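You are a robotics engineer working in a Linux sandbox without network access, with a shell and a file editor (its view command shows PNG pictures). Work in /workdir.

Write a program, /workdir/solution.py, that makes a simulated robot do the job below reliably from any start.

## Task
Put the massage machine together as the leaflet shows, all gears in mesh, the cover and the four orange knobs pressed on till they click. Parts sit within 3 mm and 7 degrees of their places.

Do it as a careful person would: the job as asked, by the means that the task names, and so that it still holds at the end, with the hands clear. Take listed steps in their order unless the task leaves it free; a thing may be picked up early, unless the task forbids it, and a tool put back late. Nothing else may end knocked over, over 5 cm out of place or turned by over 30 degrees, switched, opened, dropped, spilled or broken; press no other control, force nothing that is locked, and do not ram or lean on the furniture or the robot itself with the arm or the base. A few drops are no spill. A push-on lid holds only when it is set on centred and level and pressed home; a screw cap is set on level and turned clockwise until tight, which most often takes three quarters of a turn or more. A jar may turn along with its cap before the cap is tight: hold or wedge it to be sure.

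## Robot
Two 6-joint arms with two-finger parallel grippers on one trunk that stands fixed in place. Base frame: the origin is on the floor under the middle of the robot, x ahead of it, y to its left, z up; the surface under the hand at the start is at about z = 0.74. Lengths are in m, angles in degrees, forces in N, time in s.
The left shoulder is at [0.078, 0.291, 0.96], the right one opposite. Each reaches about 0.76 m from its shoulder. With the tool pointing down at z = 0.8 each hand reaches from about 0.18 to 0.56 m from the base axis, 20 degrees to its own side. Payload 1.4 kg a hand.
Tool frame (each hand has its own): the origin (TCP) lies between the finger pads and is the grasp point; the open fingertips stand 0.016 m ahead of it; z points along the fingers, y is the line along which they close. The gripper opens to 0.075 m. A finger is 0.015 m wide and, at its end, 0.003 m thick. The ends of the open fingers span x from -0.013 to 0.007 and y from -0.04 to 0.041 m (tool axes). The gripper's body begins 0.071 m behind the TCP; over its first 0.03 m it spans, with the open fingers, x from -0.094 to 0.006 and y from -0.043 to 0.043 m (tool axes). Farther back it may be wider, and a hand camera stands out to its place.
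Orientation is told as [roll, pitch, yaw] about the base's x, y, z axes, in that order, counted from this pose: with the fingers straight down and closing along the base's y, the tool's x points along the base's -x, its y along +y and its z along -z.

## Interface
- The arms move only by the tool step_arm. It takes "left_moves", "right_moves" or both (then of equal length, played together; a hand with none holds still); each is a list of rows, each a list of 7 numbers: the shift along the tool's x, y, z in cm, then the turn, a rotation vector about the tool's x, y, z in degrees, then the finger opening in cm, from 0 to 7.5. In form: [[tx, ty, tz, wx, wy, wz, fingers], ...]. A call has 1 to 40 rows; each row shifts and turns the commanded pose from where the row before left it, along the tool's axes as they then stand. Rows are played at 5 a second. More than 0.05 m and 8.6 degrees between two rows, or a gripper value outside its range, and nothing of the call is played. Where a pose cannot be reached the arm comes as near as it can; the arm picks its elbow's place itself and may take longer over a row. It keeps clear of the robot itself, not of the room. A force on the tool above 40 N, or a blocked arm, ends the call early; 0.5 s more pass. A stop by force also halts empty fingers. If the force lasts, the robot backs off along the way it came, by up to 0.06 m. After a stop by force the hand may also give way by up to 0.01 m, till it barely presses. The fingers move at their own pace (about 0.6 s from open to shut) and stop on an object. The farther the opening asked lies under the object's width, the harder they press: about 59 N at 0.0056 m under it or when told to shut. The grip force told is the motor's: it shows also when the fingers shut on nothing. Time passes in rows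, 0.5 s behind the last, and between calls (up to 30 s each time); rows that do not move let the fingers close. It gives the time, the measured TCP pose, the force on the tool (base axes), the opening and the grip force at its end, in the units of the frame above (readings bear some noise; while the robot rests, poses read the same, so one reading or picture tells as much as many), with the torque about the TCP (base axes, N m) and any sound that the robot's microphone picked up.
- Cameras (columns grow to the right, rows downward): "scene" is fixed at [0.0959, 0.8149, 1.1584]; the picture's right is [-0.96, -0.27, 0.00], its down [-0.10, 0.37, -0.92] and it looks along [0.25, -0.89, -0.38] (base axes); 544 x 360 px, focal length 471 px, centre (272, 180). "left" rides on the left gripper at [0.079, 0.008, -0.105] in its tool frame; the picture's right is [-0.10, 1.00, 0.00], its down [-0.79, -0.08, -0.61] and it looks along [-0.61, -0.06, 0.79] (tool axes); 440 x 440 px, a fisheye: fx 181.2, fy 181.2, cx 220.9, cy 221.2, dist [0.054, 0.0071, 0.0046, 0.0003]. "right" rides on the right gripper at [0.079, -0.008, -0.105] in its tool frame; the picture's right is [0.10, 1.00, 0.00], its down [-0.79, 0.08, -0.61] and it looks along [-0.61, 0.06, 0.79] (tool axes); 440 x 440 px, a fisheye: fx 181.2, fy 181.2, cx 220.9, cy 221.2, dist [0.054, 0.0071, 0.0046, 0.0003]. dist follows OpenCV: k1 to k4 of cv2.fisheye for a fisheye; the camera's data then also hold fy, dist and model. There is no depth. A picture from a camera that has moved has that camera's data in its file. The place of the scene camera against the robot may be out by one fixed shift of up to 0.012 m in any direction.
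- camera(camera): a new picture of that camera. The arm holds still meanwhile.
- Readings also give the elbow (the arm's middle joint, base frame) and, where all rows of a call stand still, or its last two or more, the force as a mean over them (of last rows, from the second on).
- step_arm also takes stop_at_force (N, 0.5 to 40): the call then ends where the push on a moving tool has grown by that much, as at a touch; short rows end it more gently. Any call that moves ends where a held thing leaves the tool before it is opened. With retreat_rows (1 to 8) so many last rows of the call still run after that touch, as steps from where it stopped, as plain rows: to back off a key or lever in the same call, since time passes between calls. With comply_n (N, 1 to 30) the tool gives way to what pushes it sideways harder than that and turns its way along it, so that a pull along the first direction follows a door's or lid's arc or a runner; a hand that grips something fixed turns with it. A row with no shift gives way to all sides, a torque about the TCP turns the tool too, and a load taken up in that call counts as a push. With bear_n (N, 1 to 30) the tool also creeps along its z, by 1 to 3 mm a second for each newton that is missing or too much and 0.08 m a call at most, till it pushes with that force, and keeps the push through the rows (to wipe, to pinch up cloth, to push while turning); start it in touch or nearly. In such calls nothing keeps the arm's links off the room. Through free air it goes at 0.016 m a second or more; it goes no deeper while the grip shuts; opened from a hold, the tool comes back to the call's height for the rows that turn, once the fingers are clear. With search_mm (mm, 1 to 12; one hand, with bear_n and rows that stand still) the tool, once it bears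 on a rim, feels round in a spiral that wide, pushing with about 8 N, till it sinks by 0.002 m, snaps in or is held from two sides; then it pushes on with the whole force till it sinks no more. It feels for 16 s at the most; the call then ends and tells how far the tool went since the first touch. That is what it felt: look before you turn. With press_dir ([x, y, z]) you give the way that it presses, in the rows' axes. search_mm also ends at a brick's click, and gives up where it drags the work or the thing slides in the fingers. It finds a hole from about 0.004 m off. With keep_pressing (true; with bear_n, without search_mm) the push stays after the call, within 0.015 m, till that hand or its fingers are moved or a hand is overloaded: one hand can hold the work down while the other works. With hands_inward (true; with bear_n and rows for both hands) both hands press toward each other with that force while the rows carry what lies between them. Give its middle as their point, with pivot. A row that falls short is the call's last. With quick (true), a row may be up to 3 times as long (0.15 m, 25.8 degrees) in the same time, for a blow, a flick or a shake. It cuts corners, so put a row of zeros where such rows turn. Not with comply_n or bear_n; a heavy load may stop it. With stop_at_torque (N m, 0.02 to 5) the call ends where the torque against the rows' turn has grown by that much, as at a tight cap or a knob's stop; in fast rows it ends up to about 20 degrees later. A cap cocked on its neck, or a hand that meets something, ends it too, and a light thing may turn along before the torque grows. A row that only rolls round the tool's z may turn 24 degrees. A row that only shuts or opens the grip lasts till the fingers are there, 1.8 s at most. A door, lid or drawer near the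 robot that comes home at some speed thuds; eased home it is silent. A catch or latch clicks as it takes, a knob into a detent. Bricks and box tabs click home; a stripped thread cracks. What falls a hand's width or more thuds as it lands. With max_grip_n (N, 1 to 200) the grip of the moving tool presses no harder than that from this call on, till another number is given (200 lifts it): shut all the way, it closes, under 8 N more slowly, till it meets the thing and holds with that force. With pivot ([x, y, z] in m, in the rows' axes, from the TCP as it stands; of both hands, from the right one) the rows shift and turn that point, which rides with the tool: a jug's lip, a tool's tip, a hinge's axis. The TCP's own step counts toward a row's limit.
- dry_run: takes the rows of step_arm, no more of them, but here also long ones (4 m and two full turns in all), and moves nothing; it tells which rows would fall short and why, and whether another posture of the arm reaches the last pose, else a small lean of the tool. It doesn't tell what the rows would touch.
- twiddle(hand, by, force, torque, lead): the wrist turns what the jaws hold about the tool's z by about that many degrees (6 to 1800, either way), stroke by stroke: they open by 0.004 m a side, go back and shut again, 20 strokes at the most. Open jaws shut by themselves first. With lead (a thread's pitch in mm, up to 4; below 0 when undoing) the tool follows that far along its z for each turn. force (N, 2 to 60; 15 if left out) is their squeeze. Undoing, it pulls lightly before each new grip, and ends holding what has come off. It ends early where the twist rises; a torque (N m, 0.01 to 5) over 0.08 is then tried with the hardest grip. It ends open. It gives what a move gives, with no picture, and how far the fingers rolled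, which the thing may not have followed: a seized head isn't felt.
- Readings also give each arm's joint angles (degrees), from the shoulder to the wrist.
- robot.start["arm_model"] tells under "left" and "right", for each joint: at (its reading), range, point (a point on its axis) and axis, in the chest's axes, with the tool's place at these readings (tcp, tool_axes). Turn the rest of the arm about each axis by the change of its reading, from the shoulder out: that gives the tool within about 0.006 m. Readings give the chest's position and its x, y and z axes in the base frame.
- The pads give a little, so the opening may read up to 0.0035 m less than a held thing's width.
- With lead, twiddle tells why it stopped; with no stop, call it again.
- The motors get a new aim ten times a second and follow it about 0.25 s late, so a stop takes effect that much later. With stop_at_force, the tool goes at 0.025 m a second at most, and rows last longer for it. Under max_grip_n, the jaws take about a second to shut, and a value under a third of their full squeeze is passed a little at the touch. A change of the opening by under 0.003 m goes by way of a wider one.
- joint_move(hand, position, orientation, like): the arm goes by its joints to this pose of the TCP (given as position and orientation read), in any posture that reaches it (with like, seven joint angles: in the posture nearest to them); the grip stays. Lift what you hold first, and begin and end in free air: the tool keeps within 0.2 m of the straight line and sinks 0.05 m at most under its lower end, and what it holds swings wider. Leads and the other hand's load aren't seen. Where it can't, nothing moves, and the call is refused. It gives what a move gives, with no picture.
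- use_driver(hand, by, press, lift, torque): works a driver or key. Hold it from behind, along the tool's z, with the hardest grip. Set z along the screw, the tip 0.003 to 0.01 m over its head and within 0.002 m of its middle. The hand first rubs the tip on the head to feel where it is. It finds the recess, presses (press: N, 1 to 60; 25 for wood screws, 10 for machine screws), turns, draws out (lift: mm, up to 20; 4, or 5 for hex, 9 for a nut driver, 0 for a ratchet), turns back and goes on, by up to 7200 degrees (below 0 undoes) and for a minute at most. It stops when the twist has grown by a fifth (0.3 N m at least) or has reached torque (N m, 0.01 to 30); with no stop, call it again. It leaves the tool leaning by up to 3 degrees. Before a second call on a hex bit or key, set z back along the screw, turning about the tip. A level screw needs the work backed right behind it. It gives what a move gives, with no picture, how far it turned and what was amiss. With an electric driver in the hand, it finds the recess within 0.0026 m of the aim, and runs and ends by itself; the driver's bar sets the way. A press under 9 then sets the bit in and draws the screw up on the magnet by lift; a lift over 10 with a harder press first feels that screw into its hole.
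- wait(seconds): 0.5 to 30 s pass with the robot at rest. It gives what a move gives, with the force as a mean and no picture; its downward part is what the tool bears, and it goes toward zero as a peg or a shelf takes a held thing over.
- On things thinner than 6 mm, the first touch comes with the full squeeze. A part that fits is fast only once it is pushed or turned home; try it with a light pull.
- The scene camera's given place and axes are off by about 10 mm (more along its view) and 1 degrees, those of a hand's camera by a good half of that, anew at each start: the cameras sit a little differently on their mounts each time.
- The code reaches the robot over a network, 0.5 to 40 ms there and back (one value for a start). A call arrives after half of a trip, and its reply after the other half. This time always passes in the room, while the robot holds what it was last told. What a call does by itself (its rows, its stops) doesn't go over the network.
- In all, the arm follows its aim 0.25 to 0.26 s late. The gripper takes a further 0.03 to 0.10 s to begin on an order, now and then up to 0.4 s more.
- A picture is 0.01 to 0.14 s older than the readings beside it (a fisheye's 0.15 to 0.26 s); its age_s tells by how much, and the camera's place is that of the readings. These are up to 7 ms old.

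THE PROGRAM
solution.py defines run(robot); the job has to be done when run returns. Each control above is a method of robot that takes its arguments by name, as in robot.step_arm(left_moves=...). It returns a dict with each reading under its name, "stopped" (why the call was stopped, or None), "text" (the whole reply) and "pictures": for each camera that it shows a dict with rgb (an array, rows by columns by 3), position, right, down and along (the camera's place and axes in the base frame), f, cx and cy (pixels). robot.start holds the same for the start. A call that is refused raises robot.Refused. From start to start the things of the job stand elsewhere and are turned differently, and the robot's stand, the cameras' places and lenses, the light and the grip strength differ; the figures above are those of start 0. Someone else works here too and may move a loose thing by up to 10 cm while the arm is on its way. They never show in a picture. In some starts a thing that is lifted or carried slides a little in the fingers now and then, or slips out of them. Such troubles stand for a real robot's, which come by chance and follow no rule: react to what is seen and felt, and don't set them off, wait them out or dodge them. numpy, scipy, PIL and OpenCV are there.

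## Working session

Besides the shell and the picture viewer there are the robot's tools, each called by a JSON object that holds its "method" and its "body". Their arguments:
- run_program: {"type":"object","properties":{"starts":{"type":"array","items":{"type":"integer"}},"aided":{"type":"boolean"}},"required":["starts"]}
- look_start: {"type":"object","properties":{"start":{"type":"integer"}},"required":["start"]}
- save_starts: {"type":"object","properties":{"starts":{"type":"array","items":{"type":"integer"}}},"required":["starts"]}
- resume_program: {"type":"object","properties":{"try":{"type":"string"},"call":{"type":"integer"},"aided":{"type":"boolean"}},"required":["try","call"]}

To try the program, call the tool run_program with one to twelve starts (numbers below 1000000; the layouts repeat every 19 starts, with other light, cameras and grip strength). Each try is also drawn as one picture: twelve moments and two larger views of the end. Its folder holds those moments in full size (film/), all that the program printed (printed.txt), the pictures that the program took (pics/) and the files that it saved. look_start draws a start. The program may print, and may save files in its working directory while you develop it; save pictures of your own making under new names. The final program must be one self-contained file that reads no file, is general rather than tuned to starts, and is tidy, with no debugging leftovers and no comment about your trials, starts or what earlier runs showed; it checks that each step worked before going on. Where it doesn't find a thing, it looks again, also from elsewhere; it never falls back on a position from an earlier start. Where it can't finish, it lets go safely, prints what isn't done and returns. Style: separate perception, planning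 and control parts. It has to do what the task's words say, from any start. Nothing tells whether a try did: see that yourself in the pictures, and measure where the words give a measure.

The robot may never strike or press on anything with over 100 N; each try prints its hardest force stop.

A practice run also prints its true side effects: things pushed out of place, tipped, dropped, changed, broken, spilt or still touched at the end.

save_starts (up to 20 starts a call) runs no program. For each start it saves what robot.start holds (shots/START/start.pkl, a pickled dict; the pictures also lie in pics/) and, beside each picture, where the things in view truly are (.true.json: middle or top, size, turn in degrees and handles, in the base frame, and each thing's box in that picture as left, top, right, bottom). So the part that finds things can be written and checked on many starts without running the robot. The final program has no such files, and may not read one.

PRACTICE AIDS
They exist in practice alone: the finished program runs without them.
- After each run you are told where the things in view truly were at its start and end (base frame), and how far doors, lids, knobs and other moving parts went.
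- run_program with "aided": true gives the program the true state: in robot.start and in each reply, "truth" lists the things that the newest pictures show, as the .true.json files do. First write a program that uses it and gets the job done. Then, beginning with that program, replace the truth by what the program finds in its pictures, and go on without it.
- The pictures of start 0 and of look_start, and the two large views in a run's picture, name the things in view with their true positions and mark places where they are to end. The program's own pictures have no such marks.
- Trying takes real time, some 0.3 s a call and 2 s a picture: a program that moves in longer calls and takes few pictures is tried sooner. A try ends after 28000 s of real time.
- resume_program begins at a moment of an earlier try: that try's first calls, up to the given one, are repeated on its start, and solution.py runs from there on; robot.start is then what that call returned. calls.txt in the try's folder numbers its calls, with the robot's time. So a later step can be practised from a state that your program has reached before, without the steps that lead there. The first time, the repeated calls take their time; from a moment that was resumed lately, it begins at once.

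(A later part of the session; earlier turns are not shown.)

View /workdir/tmp/a.png

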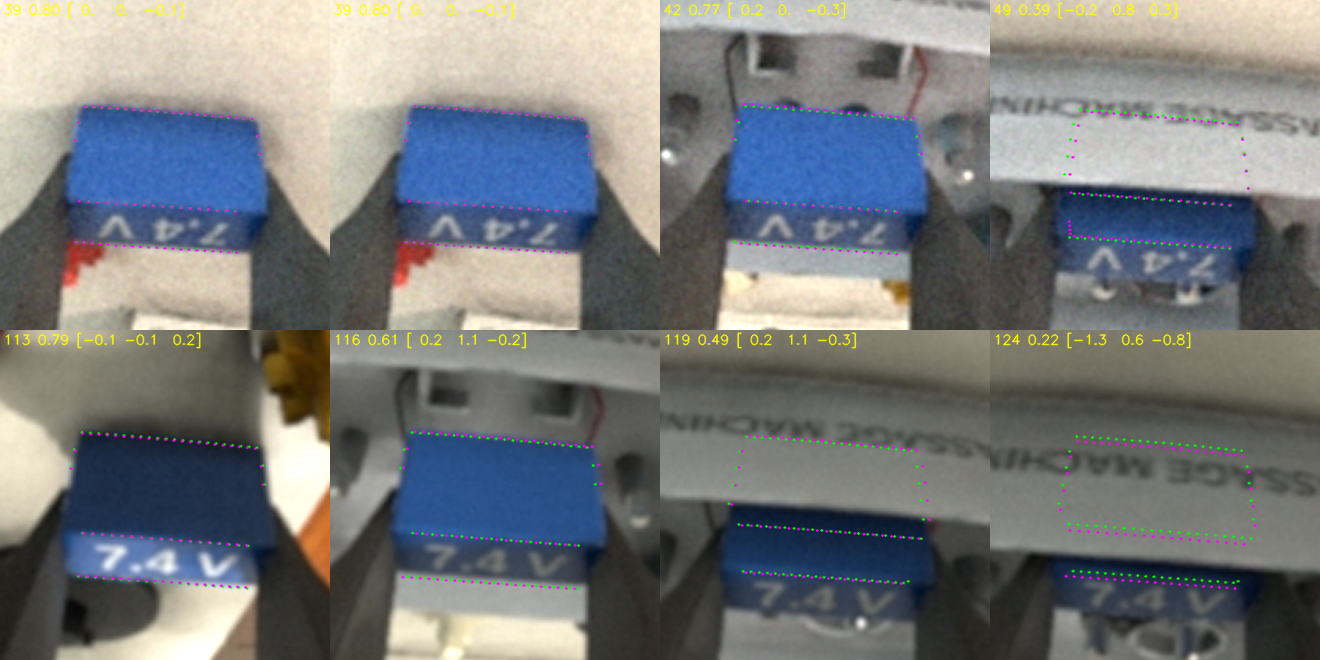

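```bash
cd /workdir; wc -l src/*.py; cat src/00_head.py src/10_geometry.py src/20_edges.py
```

```text
    8 src/00_head.py
  153 src/10_geometry.py
  215 src/20_edges.py
  115 src/25_solids.py
  111 src/30_shapes.py
  205 src/35_finding.py
  105 src/40_calibration.py
  200 src/45_scene.py
  304 src/50_planning.py
  208 src/60_control.py
  350 src/70_job.py
 1974 total
"""Assembles the massage machine with two arms and their hand cameras."""
import copy
import functools
import itertools

import cv2
import numpy as np
from scipy.spatial.transform import Rotation
# ----------------------------------------------------------------------------
# Geometry and kinematics (lengths in mm, angles in radians, poses as 4 x 4)
# ----------------------------------------------------------------------------
DEG = np.pi / 180
SIDE = {"left": 1, "right": -1}
DOWN = np.diag([-1.0, 1.0, -1.0])
TABLE = 740.0
PLATFORM = (800.0, 860.0)  # heights of the slab that carries the arms
WRIST_TO_TCP = np.array([44.0, 0.0, 166.3])
JOINT_LOW = np.radians([-140, -88, -65, -178, -88, -118])
JOINT_HIGH = np.radians([140, 118, 85, -2, 88, 118])


def rot_x(a):
    c, s = np.cos(a), np.sin(a)
    return np.array([[1, 0, 0], [0, c, -s], [0, s, c]])


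def rot_y(a):
    c, s = np.cos(a), np.sin(a)
    return np.array([[c, 0, s], [0, 1, 0], [-s, 0, c]])


def rot_z(a):
    c, s = np.cos(a), np.sin(a)
    return np.array([[c, -s, 0], [s, c, 0], [0, 0, 1]])


def pose(rot=None, at=(0, 0, 0)):
    m = np.eye(4)
    if rot is not None:
        m[:3, :3] = rot
    m[:3, 3] = at
    return m


def shift(x=0.0, y=0.0, z=0.0):
    return pose(at=(x, y, z))


def flat(x, y, yaw=0.0, z=TABLE):
    return pose(rot_z(yaw), (x, y, z))


def inv(m):
    return pose(m[:3, :3].T, -m[:3, :3].T @ m[:3, 3])


def apply(m, points):
    return np.asarray(points, float) @ m[:3, :3].T + m[:3, 3]


def nudge(d):
    """Pose from a shift and a rotation vector."""
    return pose(cv2.Rodrigues(np.array(d[3:], float))[0], d[:3])


def change(a, b):
    """Shift and rotation vector that lead from pose a to pose b, in a's axes."""
    m = inv(a) @ b
    sine = np.array([m[2, 1] - m[1, 2], m[0, 2] - m[2, 0], m[1, 0] - m[0, 1]]) / 2
    size = np.linalg.norm(sine)
    angle = np.arctan2(size, (np.trace(m) - 2) / 2)
    turn = sine * angle / max(size, 1e-15) if angle < 3 else Rotation.from_matrix(m[:3, :3]).as_rotvec()
    return np.concatenate([m[:3, 3], turn])


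def between(a, b, u):
    return a @ nudge(change(a, b) * u)


def covariance(spread):
    return np.diag(np.square(spread, dtype=float)) if np.ndim(spread) == 1 else spread


def doubt_at(frame, spread):
    """Covariance of a pose whose doubt is given along and about the axes of a frame fixed to it."""
    r, carry = frame[:3, :3], np.zeros((6, 6))
    carry[:3, :3] = carry[3:, 3:] = r
    carry[:3, 3:] = np.cross(frame[:3, 3], r.T).T
    return carry @ covariance(spread) @ carry.T


def tilt_of(m):
    return np.arccos(np.clip(m[2, 2], -1, 1))


def yaw_of(m):
    return np.arctan2(m[1, 0], m[0, 0])


def wrap(a, period=2 * np.pi):
    return (a + period / 2) % period - period / 2


def unit(v):
    return v / np.linalg.norm(v, axis=-1, keepdims=True)


def tool_pose(at, yaw=0.0, lean=0.0):
    """Fingers down; with lean they point outward, about the line along which they close."""
    return pose(rot_z(yaw) @ rot_y(-lean) @ DOWN, at)


def shoulder_of(hand):
    return np.array([60.0, 300 * SIDE[hand], 960])


def links(hand, q):
    """Frames of the six joints and of the tool."""
    steps = (pose(rot_z(q[0]), shoulder_of(hand)), pose(rot_y(q[1]), (20, 0, 0)),
             pose(rot_y(q[2]), (0, 0, 264)), pose(rot_y(q[3]), (245, 0, 60)),
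             pose(rot_x(q[4]), (0, 0, -74)), pose(rot_z(q[5])), pose(DOWN, DOWN @ WRIST_TO_TCP))
    return list(itertools.accumulate(steps, np.matmul))


def forward(hand, q):
    return links(hand, q)[-1]


def inverse(hand, tool):
    """Joint angles for a tool pose, or None where the arm is too short."""
    w = apply(tool, -WRIST_TO_TCP) - shoulder_of(hand)
    azimuth = np.arctan2(w[1], w[0])
    m = rot_z(-azimuth) @ tool[:3, :3] @ DOWN
    pitch = np.arctan2(m[0, 2], m[2, 2])
    out, up = np.hypot(w[0], w[1]) - 20 + 74 * np.sin(pitch), w[2] + 74 * np.cos(pitch)
    upper, fore = 264.0, np.hypot(245, 60)
    c = (out ** 2 + up ** 2 - upper ** 2 - fore ** 2) / (2 * upper * fore)
    if abs(c) > 1:
        return None
    bend = np.arccos(c)
    shoulder = np.arctan2(out, up) - np.arctan2(fore * np.sin(bend), upper + fore * c)
    elbow = bend - np.pi / 2 + np.arctan2(60, 245)
    return np.array([azimuth, shoulder, elbow, pitch - shoulder - elbow,
                     -np.arcsin(np.clip(m[1, 2], -1, 1)), np.arctan2(m[1, 0], m[1, 1])])


def joint_room(q):
    """Angle left to the nearest end of a joint's range."""
    return -1.0 if q is None else min((q - JOINT_LOW).min(), (JOINT_HIGH - q).min())


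def gravity_torques(frames):
    """Rough torque of the arm's own weight at each joint, in N m."""
    at = [f[:3, 3] for f in frames]
    masses = ((1.0, (at[1] + at[2]) / 2, 1), (1.0, (at[2] + at[3]) / 2, 2), (0.4, at[3], 3),
              (0.4, at[4], 4), (0.7, apply(frames[5], (0, 0, -70)), 5))
    torques = np.zeros(6)
    for j, column in enumerate((2, 1, 1, 1, 0, 2)):
        arm = sum(m * (p - at[j]) for m, p, k in masses if k >= j) * 9.81e-3
        torques[j] = frames[j][1, column] * arm[0] - frames[j][0, column] * arm[1]
    return torques
# ----------------------------------------------------------------------------
# Perception: pictures, and fitting the edges of a shape to them
# ----------------------------------------------------------------------------
STEP, RIDGE, VALLEY, LIGHT, DARK, COOL, WARM, RED, NONE = range(9)  # how an edge looks, going inward
WIDE = ((8, 4), (5, 2), (3, 1), (2, 0.6))  # search range and tolerance of each pass, in pixels
NARROW = WIDE[1:]
WIDEST = ((12, 6),) + WIDE


class Picture:
    """A fisheye picture with its lens; `pose` is where the camera is believed to be."""

    def __init__(self, data, gains=(1, 1, 1)):
        u, _, v = np.linalg.svd(np.c_[data["right"], data["down"], data["along"]])
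        self.told = pose(u @ v, np.array(data["position"]) * 1000)
        self.pose = self.told
        self.focal, self.dist = data["f"], np.array(data["dist"])
        self.centre = np.array([data["cx"], data["cy"]])
        self.rgb = cv2.GaussianBlur(np.asarray(data["rgb"], np.float32), (0, 0), 0.5) * np.float32(gains)
        rows, cols = np.indices(self.rgb.shape[:2])
        self.size = len(rows)
        self.inside = np.hypot(cols - (self.size - 1) / 2, rows - (self.size - 1) / 2) < self.size / 2 - 5
        self.usable = self.inside.copy()

    def _stretch(self, angle):
        return np.polyval(np.r_[self.dist[::-1], 1], angle ** 2)

    def project(self, points):
        """Pixels of points given in the camera's axes."""
        r = np.hypot(points[..., 0], points[..., 1]) + 1e-12
        angle = np.arctan2(r, points[..., 2])
        return points[..., :2] * (self.focal * angle * self._stretch(angle) / r)[..., None] + self.centre

    def pixels(self, points):
        return self.project(apply(inv(self.pose), points))

    def rays(self, pixels):
        m = (np.asarray(pixels, float) - self.centre) / self.focal
        d = np.linalg.norm(m, axis=-1, keepdims=True) + 1e-12
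        angle = d
        for _ in range(10):
            angle = d / self._stretch(angle)
        return np.concatenate([m * np.sin(angle) / d, np.cos(angle)], -1) @ self.pose[:3, :3].T

    def on_level(self, pixels, z):
        """Where the rays of these pixels meet a height."""
        rays = self.rays(pixels)
        return self.pose[:3, 3] + rays * (z - self.pose[2, 3]) / rays[..., 2:]

    def sample(self, pixels):
        p = np.asarray(pixels, np.float32)
        grid = p.reshape(-1, p.shape[-2], 2)
        out = cv2.remap(self.rgb, grid, None, cv2.INTER_CUBIC, borderMode=cv2.BORDER_REPLICATE)
        return out.reshape(p.shape[:-1] + (3,))

    def shows(self, pixels):
        p = np.clip(np.rint(pixels), 0, self.size - 1).astype(int)
        return self.usable[p[..., 1], p[..., 0]]

    def steepness(self, points):
        """1 for points straight under the camera, 0 for those level with it."""
        return unit(self.pose[:3, 3] - points)[..., 2]

    def hide(self, outlines, grow=2):
        """Rules out what lies behind these polygons, given in the camera's axes."""
        mask = np.zeros(self.usable.shape, np.uint8)
        for corners in outlines:
            dense = np.linspace(corners, np.roll(corners, -1, 0), 5, endpoint=False, axis=1).reshape(-1, 3)
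            cv2.fillPoly(mask, [np.rint(self.project(dense) * 16).astype(np.int32)], 1, shift=4)
        disc = cv2.getStructuringElement(cv2.MORPH_ELLIPSE, (2 * grow + 1,) * 2)
        self.usable = self.usable & (cv2.dilate(mask, disc) == 0)

    def without(self, clouds):
        """The same picture with the convex hulls of these clouds of points in the base frame ruled out."""
        outlines = []
        for cloud in clouds:
            cloud = apply(inv(self.pose), cloud)
            outlines.append(cloud[cv2.convexHull(self.project(cloud).astype(np.float32), returnPoints=False)[:, 0]])
        other = copy.copy(self)
        other.hide(outlines)
        return other

    def without_platform(self, front):
        """The same picture with all ruled out that the robot's platform may hide."""
        pixels = np.stack(np.meshgrid(*[np.arange(2, self.size, 5)] * 2), -1)
        clear = np.all([apply(inv(front), self.on_level(pixels, z))[..., 0] > 2 for z in PLATFORM], 0)
        other = copy.copy(self)
        other.usable = self.usable & (cv2.resize(clear.astype(np.uint8), self.usable.shape) > 0)
        return other

    def table_gains(self):
        """Gains of the three colours that make the table grey."""
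        points = np.stack(np.meshgrid(np.arange(250, 600, 10), np.arange(-250, 400, 10), TABLE), -1)[:, :, 0]
        pixels = self.pixels(points)
        colour = np.median(self.sample(pixels)[self.shows(pixels)], 0) + 1
        return colour.mean() / colour


def edge_candidates(picture, pixels, normals, kinds, reach, count):
    """Offsets and weights of the strongest matching edges across each point."""
    offsets = np.arange(-reach - 2.5, reach + 2.51, 0.5)
    across = pixels[:, None] + offsets[None, :, None] * normals[:, None]
    along = (normals[:, ::-1] * (1, -1))[:, None]
    colour = sum(picture.sample(across + t * along) for t in (-1.2, 0, 1.2)) / 3
    grey = colour.mean(-1)
    d = colour[:, 6:-4] - colour[:, 4:-6]
    ridge = 0.6 * (grey[:, 5:-5] - (grey[:, 1:-9] + grey[:, 9:-1]) / 2)
    light, cool = d.mean(-1), 2.5 * (d[..., 2] - d[..., 0])
    looks = [np.sqrt((d ** 2).mean(-1)), ridge, -ridge, light, -light, cool, -cool, 0.8 * (d[..., 0] - d[..., 1])]
    row = np.arange(len(kinds))
    strength = np.stack(looks)[kinds, row]
    middle = strength[:, 1:-1]
    peaks = np.zeros_like(strength)
    peaks[:, 1:-1] = np.where((middle > strength[:, :-2]) & (middle >= strength[:, 2:]), middle, 0)
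    peaks *= picture.shows(across[:, 5:-5]) / (grey[:, 5:-5] + 25)
    best = np.argsort(-peaks, 1)[:, :count]
    weights = np.clip((peaks[row[:, None], best] - 0.012) / 0.06, 0, 1)
    best = np.clip(best, 1, strength.shape[1] - 2)
    a, b, c = (strength[row[:, None], best + k] for k in (-1, 0, 1))
    return offsets[5 + best] + 0.5 * np.clip(0.5 * (a - c) / np.minimum(a - 2 * b + c, -1e-6), -0.5, 0.5), weights


class Fit:
    """A shape's pose in a camera's axes, the share of its edges found, and what they tell about the pose."""

    def __init__(self, seen):
        self.seen, self.score, self.count = seen, 0.0, 0
        self.info, self.pull = np.zeros((6, 6)), np.zeros(6)
        self.tangents, self.kinds, self.found = np.zeros((0, 3)), np.zeros(0, int), np.zeros(0)

    def share(self, *kinds, least=30):
        """The score of some kinds of edge alone; it is low where few of them are in view."""
        found = self.found[np.isin(self.kinds, kinds)] if kinds else self.found
        return found.sum() / max(len(found), least)

    def both_ways(self, least):
        """The lower of the scores of the edges that run along the shape's x and along its y."""
        along = self.tangents[:, :2] ** 2
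        return (self.found @ along / np.maximum(along.sum(0), least)).min()


def fit_edges(picture, seen, shape, spread, passes=WIDE, prior=None):
    """Moves a shape till its edges lie on the picture's; `spread` is the doubt about the prior pose."""
    prior = seen if prior is None else prior
    stiffness = np.linalg.inv(covariance(spread))
    fit = Fit(seen)
    for reach, tolerance in passes:
        points, tangents, kinds = shape(inv(fit.seen)[:3, 3])
        pixels = picture.project(apply(fit.seen, points))
        keep = picture.shows(pixels)
        if keep.sum() < 10:
            return Fit(seen)
        points, tangents, kinds, pixels = points[keep], tangents[keep], kinds[keep], pixels[keep]
        normals = unit(picture.project(apply(fit.seen, points + 0.1 * tangents)) - pixels)[:, ::-1] * (1, -1)
        offsets, weights = edge_candidates(picture, pixels, normals, kinds, reach, 3 if reach < 6 else 5)

        def across(moved):
            return ((picture.project(apply(fit.seen, moved)) - pixels) * normals).sum(-1)

        slope = (across(points + 0.01 * np.eye(3)[:, None]) / 0.01).T
        jacobian = np.c_[slope, np.cross(points, slope)]
        for _ in range(4):
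            errors = offsets - across(points)[:, None]
            likely = weights * np.exp(-0.5 * (errors / tolerance) ** 2)
            total = likely.sum(1) + 1e-9
            weighted = jacobian.T * (total / (total + 0.3)) / (2 * tolerance) ** 2
            fit.info, pull = weighted @ jacobian, weighted @ ((likely * errors).sum(1) / total)
            step = np.linalg.solve(fit.info + stiffness, pull - stiffness @ change(prior, fit.seen))
            fit.seen, fit.pull = fit.seen @ nudge(step), pull - fit.info @ step
        fit.tangents, fit.kinds, fit.found = tangents, kinds, likely.max(1)
        fit.score, fit.count = fit.found.mean(), len(points)
    return fit


def best_fit(picture, guesses, shape, spread, passes=WIDE, prior=None):
    return max((fit_edges(picture, g, shape, spread, passes, prior) for g in guesses), key=lambda f: f.score)


def line(a, b, count, kind):
    a, b = np.array(a, float), np.array(b, float)
    points = a + (np.arange(count)[:, None] + 0.5) / count * (b - a)
    return points, np.tile(unit(b - a), (count, 1)), np.full(count, kind)


def arc(centre, radius, z, count, kind, start=0, end=360):
    a = np.radians(start + (end - start) * (np.arange(count) + 0.5) / count)
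    points = np.c_[centre[0] + radius * np.cos(a), centre[1] + radius * np.sin(a), np.full(count, z)]
    return points, np.c_[-np.sin(a), np.cos(a), np.zeros(count)], np.full(count, kind)


def join(curves):
    return tuple(np.concatenate(part) for part in zip(*curves))


def only(curve, keep):
    return tuple(part[keep] for part in curve)


def rounded(a, b, radius, z, kind, gap=5.0):
    """Rectangle with half sides a and b and round corners."""
    curves = []
    for turn, (u, v) in enumerate(((a, b), (b, a), (a, b), (b, a))):
        side = [line((u, radius - v, z), (u, v - radius, z), max(2, int(2 * (v - radius) / gap)), kind)]
        if radius:
            side.append(arc((u - radius, v - radius), radius, z, 5, kind, 0, 90))
        points, tangents, kinds = join(side)
        r = rot_z(turn * np.pi / 2).T
        curves.append((points @ r, tangents @ r, kinds))
    return join(curves)


def facing(curve, eye):
    """How far the upright wall under each point of an outline is turned to the eye."""
    view = unit(eye - curve[0])
    return curve[1][:, 1] * view[:, 0] - curve[1][:, 0] * view[:, 1]
```

```bash
cd /workdir; cat src/25_solids.py src/30_shapes.py
```

```text
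# ----------------------------------------------------------------------------
# Perception: solids made of upright prisms, and which of their edges show
# ----------------------------------------------------------------------------
def circle(radius, centre=(0, 0), count=32):
    return arc(centre, radius, 0, count, STEP)[0][:, :2]


def oblong(a, b, radius=0.0, pieces=(8, 8)):
    """Outline of a rectangle with half sides a and b and round corners."""
    outline = []
    for turn, (u, v) in enumerate(((a, b), (b, a), (a, b), (b, a))):
        side = np.linspace((u, radius - v), (u, v - radius), pieces[turn % 2], endpoint=False)
        if radius:
            angles = np.linspace(0, np.pi / 2, 4 if radius > 3 else 1, endpoint=False)
            side = np.vstack([side, (u - radius, v - radius) + radius * np.c_[np.cos(angles), np.sin(angles)]])
        outline.append(side @ rot_z(turn * np.pi / 2)[:2, :2].T)
    return np.vstack(outline)


def cog(teeth, root, tip, foot, crest):
    """Outline of a gear with a tooth on the x axis; foot and crest are the tooth's half widths."""
    flank = np.linspace((np.sqrt(root ** 2 - foot ** 2), -foot), (tip, -crest), 3)
    tooth = np.vstack([flank, flank[::-1] * (1, -1)])
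    return np.vstack([tooth @ rot_z(2 * np.pi * k / teeth)[:2, :2].T for k in range(teeth)])


class Prism:
    """`look` is how its outline looks against other things, `crease` how it looks against its own solid."""

    def __init__(self, outline, low, high, look=STEP, crease=STEP, sides=True):
        self.outline, self.low, self.high = outline, low, high
        self.look, self.crease, self.sides = look, crease, sides

    def at(self, z, outline=None):
        outline = self.outline if outline is None else outline
        return np.c_[outline, np.full(len(outline), z)]

    def edges(self, eye):
        """Points, tangents, whether each is turned to the eye, and whether it is part of the prism's outline."""
        ahead = np.roll(self.outline, -1, 0)
        middles, tangents = (self.outline + ahead) / 2, self.at(0, unit(ahead - self.outline))
        turned = facing((self.at(self.low, middles), tangents), eye)
        flips = np.sign(np.roll(turned, 1)) - np.sign(turned)
        always = np.ones(len(middles), bool)
        rows = [(self.at(self.high, middles), tangents, always, turned < 0.05),
                (self.at(self.low, middles), tangents, turned > 0.08, always)]
        if self.sides:
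            upright = np.outer(np.where(flips > 0, 1, -1), (0, 0, 1))
            steep = np.hypot(*eye[:2]) > 0.15 * eye[2]
            rows += [(self.at(self.low + u * (self.high - self.low)), upright, (flips != 0) & steep, always)
                     for u in (0.2, 0.4, 0.6, 0.8)]
        return join(rows)


class Solid:
    """A part's shape. Called with the eye's place, it gives the edges that show from there."""

    CELL = 0.25

    def __init__(self, *prisms, marks=()):
        self.prisms, self.marks = prisms, marks
        self.height = max(p.high for p in prisms)
        self.radius = max(np.linalg.norm(p.outline, axis=1).max() for p in prisms)
        self.base = prisms[0].at(0)
        self.half = int(self.radius / self.CELL) + 3
        self.relief = np.full((2 * self.half + 1,) * 2, -1.0, np.float32)
        for p in sorted(prisms, key=lambda p: p.high):
            corners = np.rint((p.outline / self.CELL + self.half) * 16).astype(np.int32)
            cv2.fillPoly(self.relief, [corners], float(p.high), shift=4)
        self.relief = cv2.erode(self.relief, np.ones((3, 3)))

    def _blocked(self, points, towards, steps):
        path = points[:, None] + steps[:, None] * towards[:, None]
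        cells = np.clip(np.rint(path[..., :2] / self.CELL).astype(int) + self.half, 0, 2 * self.half)
        return ((self.relief[cells[..., 1], cells[..., 0]] > path[..., 2]) & (path[..., 2] > 0)).any(1)

    def all_edges(self, eye):
        rows, steps = [], np.geomspace(0.8, 1.6 * self.height, 24)
        for prism in self.prisms:
            points, tangents, turned, outer = prism.edges(eye)
            view = unit(eye - points)
            outward = unit(np.cross(tangents, view) + 1e-9)
            free = outer & ~self._blocked(points + 0.6 * outward, -view, steps)
            kinds = np.where(free, prism.look, prism.crease)
            rows.append((points, tangents, kinds, turned & (kinds != NONE)))
        rows += [(*mark, np.ones(len(mark[0]), bool)) for mark in self.marks]
        points, tangents, kinds, shown = join(rows)
        shown[shown] = ~self._blocked(points[shown], unit(eye - points[shown]), steps)
        return points, tangents, kinds, shown

    def __call__(self, eye):
        *curve, shown = self.all_edges(eye)
        return only(curve, shown)

    def hulls(self):
        return [np.vstack([p.at(p.low), p.at(p.high)]) for p in self.prisms]


class Ball(Solid):
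    """A ball with a flat foot."""

    def __init__(self, radius, centre, look):
        levels = centre + radius * np.array([0.45, 0.75, 0.92, 1.0])
        super().__init__(*[Prism(circle(radius * u, count=16), 0, z) for u, z in zip((1, 0.89, 0.66, 0.39), levels)])
        self.centre, self.look = np.array([0, 0, centre]), look

    def all_edges(self, eye):
        distance = np.linalg.norm(eye - self.centre)
        view = unit(eye - self.centre)
        u = unit(np.cross((0.6, 0.8, 0), view))
        axes = np.array([u, np.cross(view, u), view])
        points, tangents, kinds = arc((0, 0), self.radius * np.sqrt(1 - (self.radius / distance) ** 2),
                                      self.radius ** 2 / distance, 60, self.look)
        points = points @ axes + self.centre
        return points, tangents @ axes, kinds, points[:, 2] > 0.3
# ----------------------------------------------------------------------------
# Perception: the shapes of the fingers and of the machine's parts
# ----------------------------------------------------------------------------
FINGER = np.array([(5.5, 0, 16), (5.5, 2.85, 16), (4.7, 7.1, -6.3), (6.4, 14.3, -29.3), (6.9, 23.2, -52.3),
                   (6.9, 26, -62), (-20, 26, -62), (-60, 2.5, -62), (-51.8, 2.46, -35.3),
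                   (-22.7, 0.33, -3.3), (-5.9, 0, 16)])
MOTOR_RING = (-15.1, 27.8)
POSTS = (-60.15, -15.05, 15.05, 60.15)


def nominal_mount(hand):
    along = unit(np.array([-0.61, -0.0612 * SIDE[hand], 0.79]))
    right = np.array([-0.1 * SIDE[hand], 0.995, 0])
    right = unit(right - along * (right @ along))
    return pose(np.c_[right, np.cross(along, right), along], (79, 8 * SIDE[hand], -105.2))


def gripper_outlines(opening):
    """Polygons in the tool's axes that cover the gripper in its own camera's picture."""
    outlines = [np.array([(7, -44, -60), (7, 44, -60), (-12, 50, -110), (-12, 34, -200),
                          (-12, -34, -200), (-12, -50, -110)], float)]
    for s in (1, -1):
        finger = (FINGER + (0, opening / 2, 0)) * (1, s, 1)
        outlines += [finger, np.vstack([finger[:6], (6.9, s * (opening / 2 + 1), -62)])]
    return outlines


def fingers_shape(opening):
    edges = (((5.5, 3.15, 14), (4.7, 7.1, -6.3), 7), ((4.7, 7.6, -8.3), (6.4, 14.3, -29.3), 8),
             ((6.4, 14.3, -29.3), (6.9, 23.2, -52.3), 10), ((5.5, 0.5, 16), (5.5, 1.1, 16), 3),
             ((-4.9, 0, 16), (3.5, 0, 16), 3), ((-22.7, 0.33, -3.3), (-6.9, 0, 15), 8),
             ((-51.8, 2.46, -35.3), (-22.7, 0.33, -3.3), 10))
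    points, tangents, kinds = join([line(a, b, n, LIGHT) for a, b, n in edges])
    points = points + (0, opening / 2, 0)
    both = join([(points, tangents, kinds), (points * (1, -1, 1), tangents * (-1, 1, -1), kinds)])
    return lambda eye: both


def seen_over_rim(points, eye):
    at_rim = points + (50 - points[:, 2:]) / (eye[2] - points[:, 2:]) * (eye - points)
    return (np.abs(at_rim[:, 0]) < 105) & (np.abs(at_rim[:, 1]) < 70)


def housing_shape():
    outer, inner = rounded(109.2, 74.45, 14.4, 50, COOL), rounded(106.7, 71.95, 11.9, 50, DARK)
    foot = rounded(107.6, 72.85, 14.4, 0.4, COOL, 6.5)
    fittings = [arc(MOTOR_RING, 17.95, 18.05, 36, RIDGE), line((-39.7, -27.8, 8.3), (-37.95, 11.9, 8.3), 12, VALLEY),
                line((39.6, -27.8, 8.3), (36, 17.9, 8.3), 14, VALLEY), line((34, 20.5, 8.3), (7.9, 29, 8.3), 10, VALLEY)]
    for s in (1, -1):
        fittings += [line((s * 27.9, -31.8, 18.2), (s * 27.9, -53.7, 18.2), 10, RIDGE),
                     line((s * 14, -29.8, 18.2), (s * 26, -29.8, 18.2), 6, RIDGE),
                     line((s * 14, -55.7, 18.2), (s * 26, -55.7, 18.2), 6, RIDGE)]
    fittings = join(fittings)

    def shape(eye):
        return join([only(outer, facing(outer, eye) < -0.02), inner, only(foot, facing(foot, eye) > 0.05),
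                     only(fittings, seen_over_rim(fittings[0], eye))])
    return shape


def closed_shape(drives, discs):
    """The housing with its cover on, and with drive gears and discs at these places."""
    lid, brim = rounded(110, 75, 14.3, 53.3, COOL, 4), rounded(110, 75, 14.3, 53.3, STEP)
    foot = rounded(107.6, 72.85, 14.4, 0.4, COOL, 6.5)
    top = Solid(Prism(oblong(10.5, 49.6, 1.6, (20, 4)), 53.3, 68),
                *[Prism(circle(11.1, drive[:2, 3], 24), 53.3, 59.2) for drive in drives],
                *[Prism(circle(8, drive[:2, 3], 12), 59.2, 69.2, NONE, NONE) for drive in drives])

    def shape(eye):
        edges = join([only(lid, facing(lid, eye) < -0.02), only(brim, facing(brim, eye) >= -0.02),
                      only(foot, facing(foot, eye) > 0.1), top(eye)])
        for disc, level in itertools.product(discs, (0, 6)):
            points = edges[0]
            share = np.maximum(disc[2, 3] + level - points[:, 2:], 0) / (eye[2] - points[:, 2:])
            edges = only(edges, np.linalg.norm((points + share * (eye - points) - disc[:3, 3])[:, :2], axis=1) > 45)
        for disc in discs:
            high, low = (arc(disc[:2, 3], 42.6, disc[2, 3] + z, 56, DARK) for z in (6, 0))
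            edges = join([edges, only(high, facing(high, eye) < 0), only(low, facing(low, eye) > 0.05)])
        return edges
    return shape


def square_edges(eye):
    """The edges that show of the square end of a drive gear's shaft."""
    curves = []
    for turn in map(rot_z, np.arange(4) * np.pi / 2):
        shown = (eye @ turn)[:2] > 6
        side = [line((5.5, -5.5, 41.5), (5.5, 5.5, 41.5), 8, STEP)]
        side += [line((6, -6, 32), (6, 6, 32), 8, STEP)] if shown[0] else []
        side += [line((5.7, 5.7, 32.5), (5.7, 5.7, 40.5), 6, STEP)] if shown.any() else []
        curves.append([vectors @ turn.T for vectors in join(side)[:2]])
    return join(curves)


def square_votes(picture, seen):
    """How well the square end of a drive gear's shaft follows the picture's edges, turned on tooth by tooth."""
    votes, shifts = [], np.array(list(itertools.product(np.linspace(-1, 1, 5), repeat=2)))[:, None]
    for tooth in range(6):
        turned = seen @ pose(rot_z(tooth * 15 * DEG))
        points, tangents = square_edges(inv(turned)[:3, 3])
        pixels = picture.project(apply(turned, points))
        along = picture.project(apply(turned, points + tangents)) - pixels

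        def contrast(way):
            a, b = (np.log(np.maximum(picture.sample(pixels + shifts + s * way), 0) + 15) for s in (0.75, -0.75))
            return np.linalg.norm(a - b, axis=-1)

        right, wrong = contrast(unit(along)[:, ::-1] * (1, -1)), contrast(unit(along))
        agreement = np.hypot(right, wrong) ** 0.2 * np.cos(np.minimum(4 * np.arctan2(wrong, right), np.pi))
        votes.append((agreement @ (np.linalg.norm(along, axis=1) * picture.shows(pixels))).max())
    return np.array(votes)
```

```bash
cd /workdir; cat src/35_finding.py src/40_calibration.py
```

```text
# ----------------------------------------------------------------------------
# Perception: finding the loose parts and the leaflet
# ----------------------------------------------------------------------------
MAP_CELL = 2.0


class TopView:
    """A picture redrawn on a level grid of points, in logarithms of colour."""

    def __init__(self, picture, points):
        pixels, steepness = picture.pixels(points), picture.steepness(points)
        self.shown = (picture.shows(pixels) & (steepness > 0.4)).astype(np.float32)
        self.weight = cv2.blur(self.shown, (11, 11)) ** 2 * steepness ** 4
        self.colour = np.log(np.maximum(picture.sample(pixels), 0) + 8)
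        self.grey = self.colour.mean(-1)

    def ring_mean(self, values, inner, outer, waves=0):
        """Mean of the values on a ring round each cell, or the size of a wave that runs round the ring."""
        steps = np.arange(-np.ceil(outer / MAP_CELL), np.ceil(outer / MAP_CELL) + 1) * MAP_CELL
        offsets = steps + 1j * steps[:, None]
        ring = ((np.abs(offsets) >= inner) & (np.abs(offsets) <= outer)) * np.exp(1j * waves * np.angle(offsets))

        def total(image, kernel):
            return cv2.filter2D(image.astype(np.float32), -1, kernel, borderType=cv2.BORDER_CONSTANT)

        covered = np.maximum(total(self.shown, np.abs(ring)), 0.6 * np.abs(ring).sum())
        mean = total(values * self.shown, ring.real) / covered
        return np.hypot(mean, total(values * self.shown, ring.imag) / covered) if waves else mean


def by_colour(red, blue, width, inner, outer, gain=1):
    def spot(view):
        tint = view.colour[..., ::2] - view.colour[..., 1:2]
        alike = np.exp(-0.5 * ((tint - (red, blue)) ** 2).sum(-1) / width ** 2)
        return gain * (view.ring_mean(alike, 0, inner) - view.ring_mean(alike, outer, outer + 6))
    return spot


def by_darkness(view):
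    blurred = cv2.GaussianBlur(view.grey, (0, 0), 1)
    darker = np.clip((cv2.dilate(blurred * view.shown, np.ones((41, 41))) - view.grey - 0.35) / 0.4, 0, 1)
    tint = np.abs(view.colour[..., 0] - view.colour[..., 2])
    return view.ring_mean(darker * (tint < 0.35), 12, 40) - view.ring_mean(darker, 48, 54)


def by_teeth(view):
    fine = np.clip(view.grey - cv2.GaussianBlur(view.grey, (0, 0), 2), -0.12, 0.12)
    return 65 * view.ring_mean(fine, 27, 32, 24)


class Kind:
    """A sort of part. It looks the same after a turn by `period`; `spot` marks it in a top view at `level`.

    Its turn is sought in `turns` steps over `span`, and then in `copies` steps over the whole period.
    Against the table it looks smaller than its solid by the share `shrink`.
    """

    def __init__(self, name, count, solid, period, level, spot, shrink, turns, span=None, copies=1):
        self.name, self.count, self.solid, self.period = name, count, solid, period * DEG
        self.level, self.spot, self.shrink = level, spot, shrink
        self.turns = (np.arange(turns) - turns // 2) * (span or period) * DEG / turns
        self.copies = np.arange(copies) * self.period / copies
        self.passes = WIDE if turns > 6 else NARROW

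    def fit(self, picture, place, spread, size_doubt=0.04, passes=NARROW):
        """Fits the shape near a place in the base frame; `size_doubt` tells how well its size gives its distance."""
        ray = np.r_[apply(inv(place), picture.pose[:3, 3]) - (0, 0, self.level), 0, 0, 0]
        prior, doubt = inv(picture.pose) @ place @ nudge(-self.shrink * ray), covariance(spread)
        loose = doubt + np.outer(ray, ray) * size_doubt ** 2
        fit = fit_edges(picture, prior, self.solid, loose, passes)
        fit.place = place @ nudge(doubt @ np.linalg.solve(loose, change(prior, fit.seen)))
        return fit

    def seek(self, picture, place):
        """Fits the shape in any turn, near a place on the table."""
        for moves, passes in (([pose(rot_z(a)) for a in self.turns], self.passes),
                              ([shift(*at) for at in ((0, 0), *circle(9, count=6))], self.passes),
                              ([pose(rot_z(a)) for a in self.copies], NARROW)):
            fits = [self.fit(picture, upright(place) @ move, ON_TABLE, passes=passes) for move in moves]
            fit = max(fits, key=lambda f: f.score)
            place = fit.place
        return fit


BATTERY = Kind("battery", 1, Solid(Prism(oblong(25.6, 10.6, 0, (10, 22)), 0.3, 33.6, COOL)),
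               180, 20, by_colour(-0.44, 0.5, 0.2, 28, 44, 2), 0.016, 12)
MOTOR = Kind("motor", 1, Solid(Prism(circle(16, count=48), 0, 18.5),
                               Prism(cog(10, 10, 14.4, 2.1, 0.95), 19, 29, WARM, sides=False),
                               Prism(circle(7, count=24), 29, 39.7, WARM)),
             36, 27, by_colour(0.3, -1.1, 0.33, 8, 24), 0.032, 3)
IDLER = Kind("idler", 2, Solid(Prism(cog(12, 12.6, 17, 2.1, 1.3), 0, 8, RED, sides=False),
                               Prism(circle(8.1, count=24), 8, 20, RED)),
             30, 10, by_colour(0.95, -0.13, 0.28, 11, 24), 0.023, 3)
DRIVE = Kind("drive gear", 2, Solid(Prism(cog(24, 27.7, 32, 2.1, 1.4), 0, 8, LIGHT, LIGHT, sides=False),
                                    Prism(circle(11.1), 8, 32), Prism(oblong(6.1, 6.1, 0, (5, 5)), 32, 42)),
             90, 8, by_teeth, 0.025, 3, span=15)
COVER = Kind("cover", 1, Solid(Prism(oblong(110, 75, 14.3, (24, 36)), 6.3, 9.6),
                               Prism(oblong(10.5, 49.6, 1.6, (24, 6)), 9.6, 24.3),
                               marks=[arc((s * 60.15, 0), 12.3, 9.6, 28, STEP) for s in (1, -1)]),
             180, 9, None, 0.006, 1)
DISC = Kind("disc", 2, Solid(Prism(circle(43.1, count=80), 0, 6, DARK), Prism(circle(11.25), 6, 21.7, DARK),
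                             *[Prism(circle(4, (s * 29, 0), 12), 6, 15, STEP, LIGHT) for s in (1, -1)]),
            180, 6, by_darkness, 0.017, 1, copies=18)
KNOB = Kind("knob", 4, Ball(14.3, 12.5, RED), 360, 13, by_colour(0.5, -0.52, 0.17, 10, 22), 0.018, 1)
KINDS = (BATTERY, MOTOR, IDLER, DRIVE, COVER, DISC, KNOB)
ON_TABLE = (8, 8, 1.5, 0.008, 0.008, 0.3)


def upright(place):
    return flat(place[0, 3], place[1, 3], yaw_of(place))


def find_parts(pictures, kind, low, high, count):
    """Places of parts of this kind on the table between two corners, the surest first."""
    if kind is COVER:
        for picture in pictures[::-1]:
            for guess in box_places(picture, TABLE + kind.level, 4):
                fit = fit_edges(picture, inv(picture.pose) @ flat(*guess), kind.solid, ON_TABLE, WIDEST)
                if fit.share(least=200) > 0.6:
                    return [upright(picture.pose @ fit.seen)]
        return []
    axes = [np.arange(a - kind.solid.radius - 15, b + kind.solid.radius + 15, MAP_CELL) for a, b in zip(low, high)]
    points = np.stack(np.meshgrid(*axes, TABLE + kind.level), -1)[:, :, 0]
    views = [TopView(picture, points) for picture in pictures]
    signs = np.array([cv2.GaussianBlur(view.weight * np.maximum(kind.spot(view), 0), (0, 0), 1) for view in views])
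    marks = signs.sum(0) / (sum(view.weight for view in views) + 0.1)
    inside = ((points[..., :2] > low) & (points[..., :2] < high)).all(-1)
    peaks = np.argwhere((marks == cv2.dilate(marks, np.ones((13, 13)))) & (marks > 0.2) & inside)
    found = []
    for r, c in sorted(peaks, key=lambda cell: -marks[tuple(cell)])[:count + 3]:
        fits = [kind.seek(pictures[i], flat(*points[r, c, :2])) for i in np.argsort(-signs[:, r, c])[:3]]
        fit = max(fits, key=lambda f: f.share(least=40))
        sureness = fit.share(least=40) * np.sqrt(marks[r, c])
        if sureness > 0.3 and fit.share(least=40) > 0.35:
            found.append((sureness, upright(fit.place)))
    return [place for _, place in sorted(found, key=lambda f: -f[0])[:count]]


def box_places(picture, z, count):
    """Places at which the picture shows a rectangle of the housing's size at this height."""
    cell, found = 4.0, []
    grid = np.stack(np.meshgrid(*[np.arange(-130, 131) * cell] * 2), -1)
    for yaw in np.radians(np.arange(-90, 90, 6)):
        points = np.concatenate([grid @ rot_z(yaw)[:2, :2].T + (420, -60), np.full(grid.shape[:2] + (1,), z)], -1)
        pixels = picture.pixels(points)
        shown = cv2.erode(picture.shows(pixels).astype(np.uint8), np.ones((3, 3)))
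        image = np.log(np.maximum(picture.sample(pixels), 0) + 15)
        dx, dy = (np.linalg.norm(cv2.Sobel(image, cv2.CV_32F, *d), axis=-1) for d in ((1, 0), (0, 1)))
        ends = cv2.dilate(cv2.blur(np.clip(dx - 2 * dy, 0, 0.6) * shown, (1, 29)), np.ones((1, 7)))
        sides = cv2.dilate(cv2.blur(np.clip(dy - 2 * dx, 0, 0.6) * shown, (47, 1)), np.ones((7, 1)))
        score = sum(np.sqrt(np.abs(np.roll(ends, s * 27, 1))) + np.sqrt(np.abs(np.roll(sides, s * 18, 0)))
                    for s in (1, -1))
        for r, c in np.argwhere((score == cv2.dilate(score, np.ones((15, 15)))) & (score > 0.8)):
            found.append((score[r, c], *points[r, c, :2], yaw))
    places = []
    for _, x, y, yaw in sorted(found, reverse=True):
        if len(places) < count and all(np.hypot(x - a, y - b) > 20 or abs(wrap(yaw - c, np.pi)) > 0.15
                                       for a, b, c in places):
            places.append((x, y, yaw))
    return places


def leaflet_points(foot, across, up):
    """Points on the leaflet's sloping face."""
    across, up = np.broadcast_arrays(across, up)
    return apply(foot, np.stack([up * np.cos(60 * DEG), across, up * np.sin(60 * DEG)], -1))


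def find_leaflet(pictures):
    """Pose of the middle of the leaflet's foot: there its print looks the same from all sides."""
    across = np.arange(-440, 441, 5.0)

    def agreement(x, yaw):
        points = leaflet_points(flat(x, 0, yaw), across, np.arange(15, 240, 5.0)[:, None])
        prints, shown = [], []
        for picture in pictures:
            pixels = picture.pixels(points)
            grey = np.log(np.maximum(picture.sample(pixels), 0).mean(-1) + 15)
            shown.append(picture.shows(pixels))
            detail = cv2.GaussianBlur(grey, (0, 0), 1) - cv2.GaussianBlur(grey, (0, 0), 4)
            prints.append(np.clip(detail, -0.15, 0.15) * shown[-1])
        shared = (np.sum(prints, 0) ** 2 - np.sum(np.square(prints), 0)) / np.maximum(np.sum(shown, 0), 3) ** 2
        windows = np.convolve(np.sqrt(np.maximum(shared.mean(0), 0)), np.ones(81), "same")
        return windows.max(), x, yaw, across[windows.argmax()]

    best = max(agreement(x, yaw) for x in np.arange(480, 800, 20) for yaw in (-8 * DEG, 0, 8 * DEG))
    for step in (10, 5):
        best = max(agreement(best[1] + i * step, best[2] + j * step * 0.4 * DEG) for i in (-1, 0, 1) for j in (-1, 0, 1))
    return flat(best[1], 0, best[2]) @ shift(y=best[3] + 10)


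def find_platform(pictures):
    """Pose of the front of the robot's platform, from its outline against what lies below."""
    def contrast(x, yaw):
        front, total = flat(x, 0, yaw, 0), 0
        for picture in pictures:
            z = PLATFORM[int(picture.pose[0, 3] < x)]
            points = apply(front, [[(side, y, z) for y in range(-400, 401, 10)] for side in (-1.5, 1.5)])
            pixels = picture.pixels(points)
            grey = np.log(np.maximum(picture.sample(pixels), 0).mean(-1) + 15)
            total += (np.clip(grey[1] - grey[0], -0.3, 0.3) * picture.shows(pixels).all(0)).sum()
        return total, x, yaw

    _, x, yaw = max(contrast(x, yaw) for x in np.arange(140, 186, 1.5) for yaw in np.radians(np.arange(-2, 2.1, 0.5)))
    return flat(x, 0, yaw, 0)
# ----------------------------------------------------------------------------
# Perception: where the hands truly are, learnt from pictures of the housing
# ----------------------------------------------------------------------------
SLACK = np.radians([0.145, 0.055, 0.03, 0.047, 0.056, 0.05])  # half the play in each joint's gear


class Calibration:
    """Kalman filter over both arms' reading errors and the housing's place on the table."""

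    OFFSET, BASE, MOUNT, SAG, PLAY, DRIFT = (slice(6 * i, 6 * i + 6) for i in range(6))
    ARM_MEAN = np.r_[np.radians([0, 0.6, -0.4, 0, 0, 0]), 0, 0, -2.6, 0, -1.05 * DEG, 0, 0.55, [0] * 5,
                     np.radians([0, 0.042, 0.05, 0.475, 2.2, 0]), -SLACK, [0] * 6]
    ARM_SPREAD = np.r_[np.radians([1, 0.5, 0.5, 2.7, 2.3, 2.7]), 12, 4, 2, np.radians([0.35, 0.3, 0.2]),
                       0.3, 0.3, 0.5, [0.3 * DEG] * 3, np.radians([1e-4, 0.015, 0.05, 0.15, 0.3, 1e-4]),
                       [0.03 * DEG] * 6, [0.7] * 3, [0.09 * DEG] * 3]
    ARM = {"left": slice(0, 36), "right": slice(36, 72)}
    HOUSING = slice(72, 75)

    def __init__(self):
        self.state = np.r_[self.ARM_MEAN, self.ARM_MEAN, 400, 0, 0]
        self.doubt = np.diag(np.r_[self.ARM_SPREAD, self.ARM_SPREAD, 1, 1, 1] ** 2)
        self.mounts = {hand: nominal_mount(hand) for hand in SIDE}

    @property
    def housing(self):
        return flat(*self.state[self.HOUSING])

    def set_housing(self, place, spread=(50, 50, 0.3)):
        self.state[self.HOUSING] = place[0, 3], place[1, 3], yaw_of(place)
        self.doubt[self.HOUSING, :] = self.doubt[:, self.HOUSING] = 0
        self.loosen_housing(spread)

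    def loosen_housing(self, spread):
        self.doubt[self.HOUSING, self.HOUSING] += np.diag(np.square(spread))

    def travelled(self, hand, distance):
        """What a picture told about the small unexplained error fades as the arm moves on."""
        keep = np.exp(-(distance + 5) / 80)
        drift = np.arange(72)[self.ARM[hand]][self.DRIFT]
        self.state[drift] *= keep
        self.doubt[drift, :] *= keep
        self.doubt[:, drift] *= keep
        self.doubt[drift, drift] += (1 - keep ** 2) * self.ARM_SPREAD[self.DRIFT] ** 2

    def tool(self, hand, q, play=0.0, state=None):
        """True tool pose for read joint angles; `play` tells on which side each joint's slack lies."""
        x = (self.state if state is None else state)[self.ARM[hand]]
        bent = q + x[self.OFFSET] + x[self.SAG] * gravity_torques(links(hand, q)) + x[self.PLAY] * play
        shoulder = shift(60, 300 * SIDE[hand], 900)
        flange = shoulder @ nudge(x[self.BASE]) @ inv(shoulder) @ forward(hand, bent)
        return flange @ nudge(x[self.DRIFT] - (0, 0, 2.9, 0, 0, 0))

    def mount(self, hand, state=None):
        x = (self.state if state is None else state)[self.ARM[hand]]
        return nudge(x[self.MOUNT]) @ self.mounts[hand]

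    def camera(self, hand, q, play, state=None):
        return self.tool(hand, q, play, state) @ self.mount(hand, state)

    def joints(self, hand, tool, rounds=4):
        """Readings at which the tool truly has this pose, or None."""
        offset = self.state[self.ARM[hand]][self.OFFSET]
        aim = tool
        for _ in range(rounds):
            q = inverse(hand, aim)
            if q is None:
                return None
            q = q - offset
            aim = aim @ inv(self.tool(hand, q)) @ tool
        return q

    def _view(self, hand, q, play, state):
        """The housing's pose in the camera's axes, and its derivative by the state."""
        def seen(x):
            return inv(self.camera(hand, q, play, x)) @ flat(*x[self.HOUSING])

        here, jacobian = seen(state), np.zeros((6, 75))
        for i in np.r_[self.ARM[hand], self.HOUSING]:
            jacobian[:, i] = change(here, seen(state + 1e-5 * (np.arange(75) == i))) / 1e-5
        return here, jacobian

    def expect(self, hand, q, play):
        seen, jacobian = self._view(hand, q, play, self.state)
        return seen, jacobian @ self.doubt @ jacobian.T

    def learn(self, hand, q, play, fit):
        state = self.state
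        for _ in range(5):
            seen, jacobian = self._view(hand, q, play, state)
            doubt = np.linalg.solve(np.eye(75) + self.doubt @ jacobian.T @ fit.info @ jacobian, self.doubt)
            miss = change(seen, fit.seen) + jacobian @ (state - self.state)
            before, state = state, self.state + doubt @ jacobian.T @ (fit.pull + fit.info @ miss)
            if np.abs(jacobian @ (state - before) * (1, 1, 1, 200, 200, 200)).max() < 3:
                break
        self.state, self.doubt = state, (doubt + doubt.T) / 2


def find_mount(picture, hand, opening):
    """The camera's place on the gripper, from the outline of the fingers."""
    prior = inv(nominal_mount(hand))
    along = nominal_mount(hand)[:3, 2]
    guesses = [prior @ pose(at=along * d + aside) for d in (-12, -6, 0, 6, 12)
               for aside in ((0, 0, 0), (0, 5, 0), (0, -5, 0), (4, 0, 3), (-4, 0, -3))]
    fit = best_fit(picture, guesses, fingers_shape(opening), [6] * 3 + [0.006] * 3, prior=prior)
    return inv(fit.seen), fit.score
```

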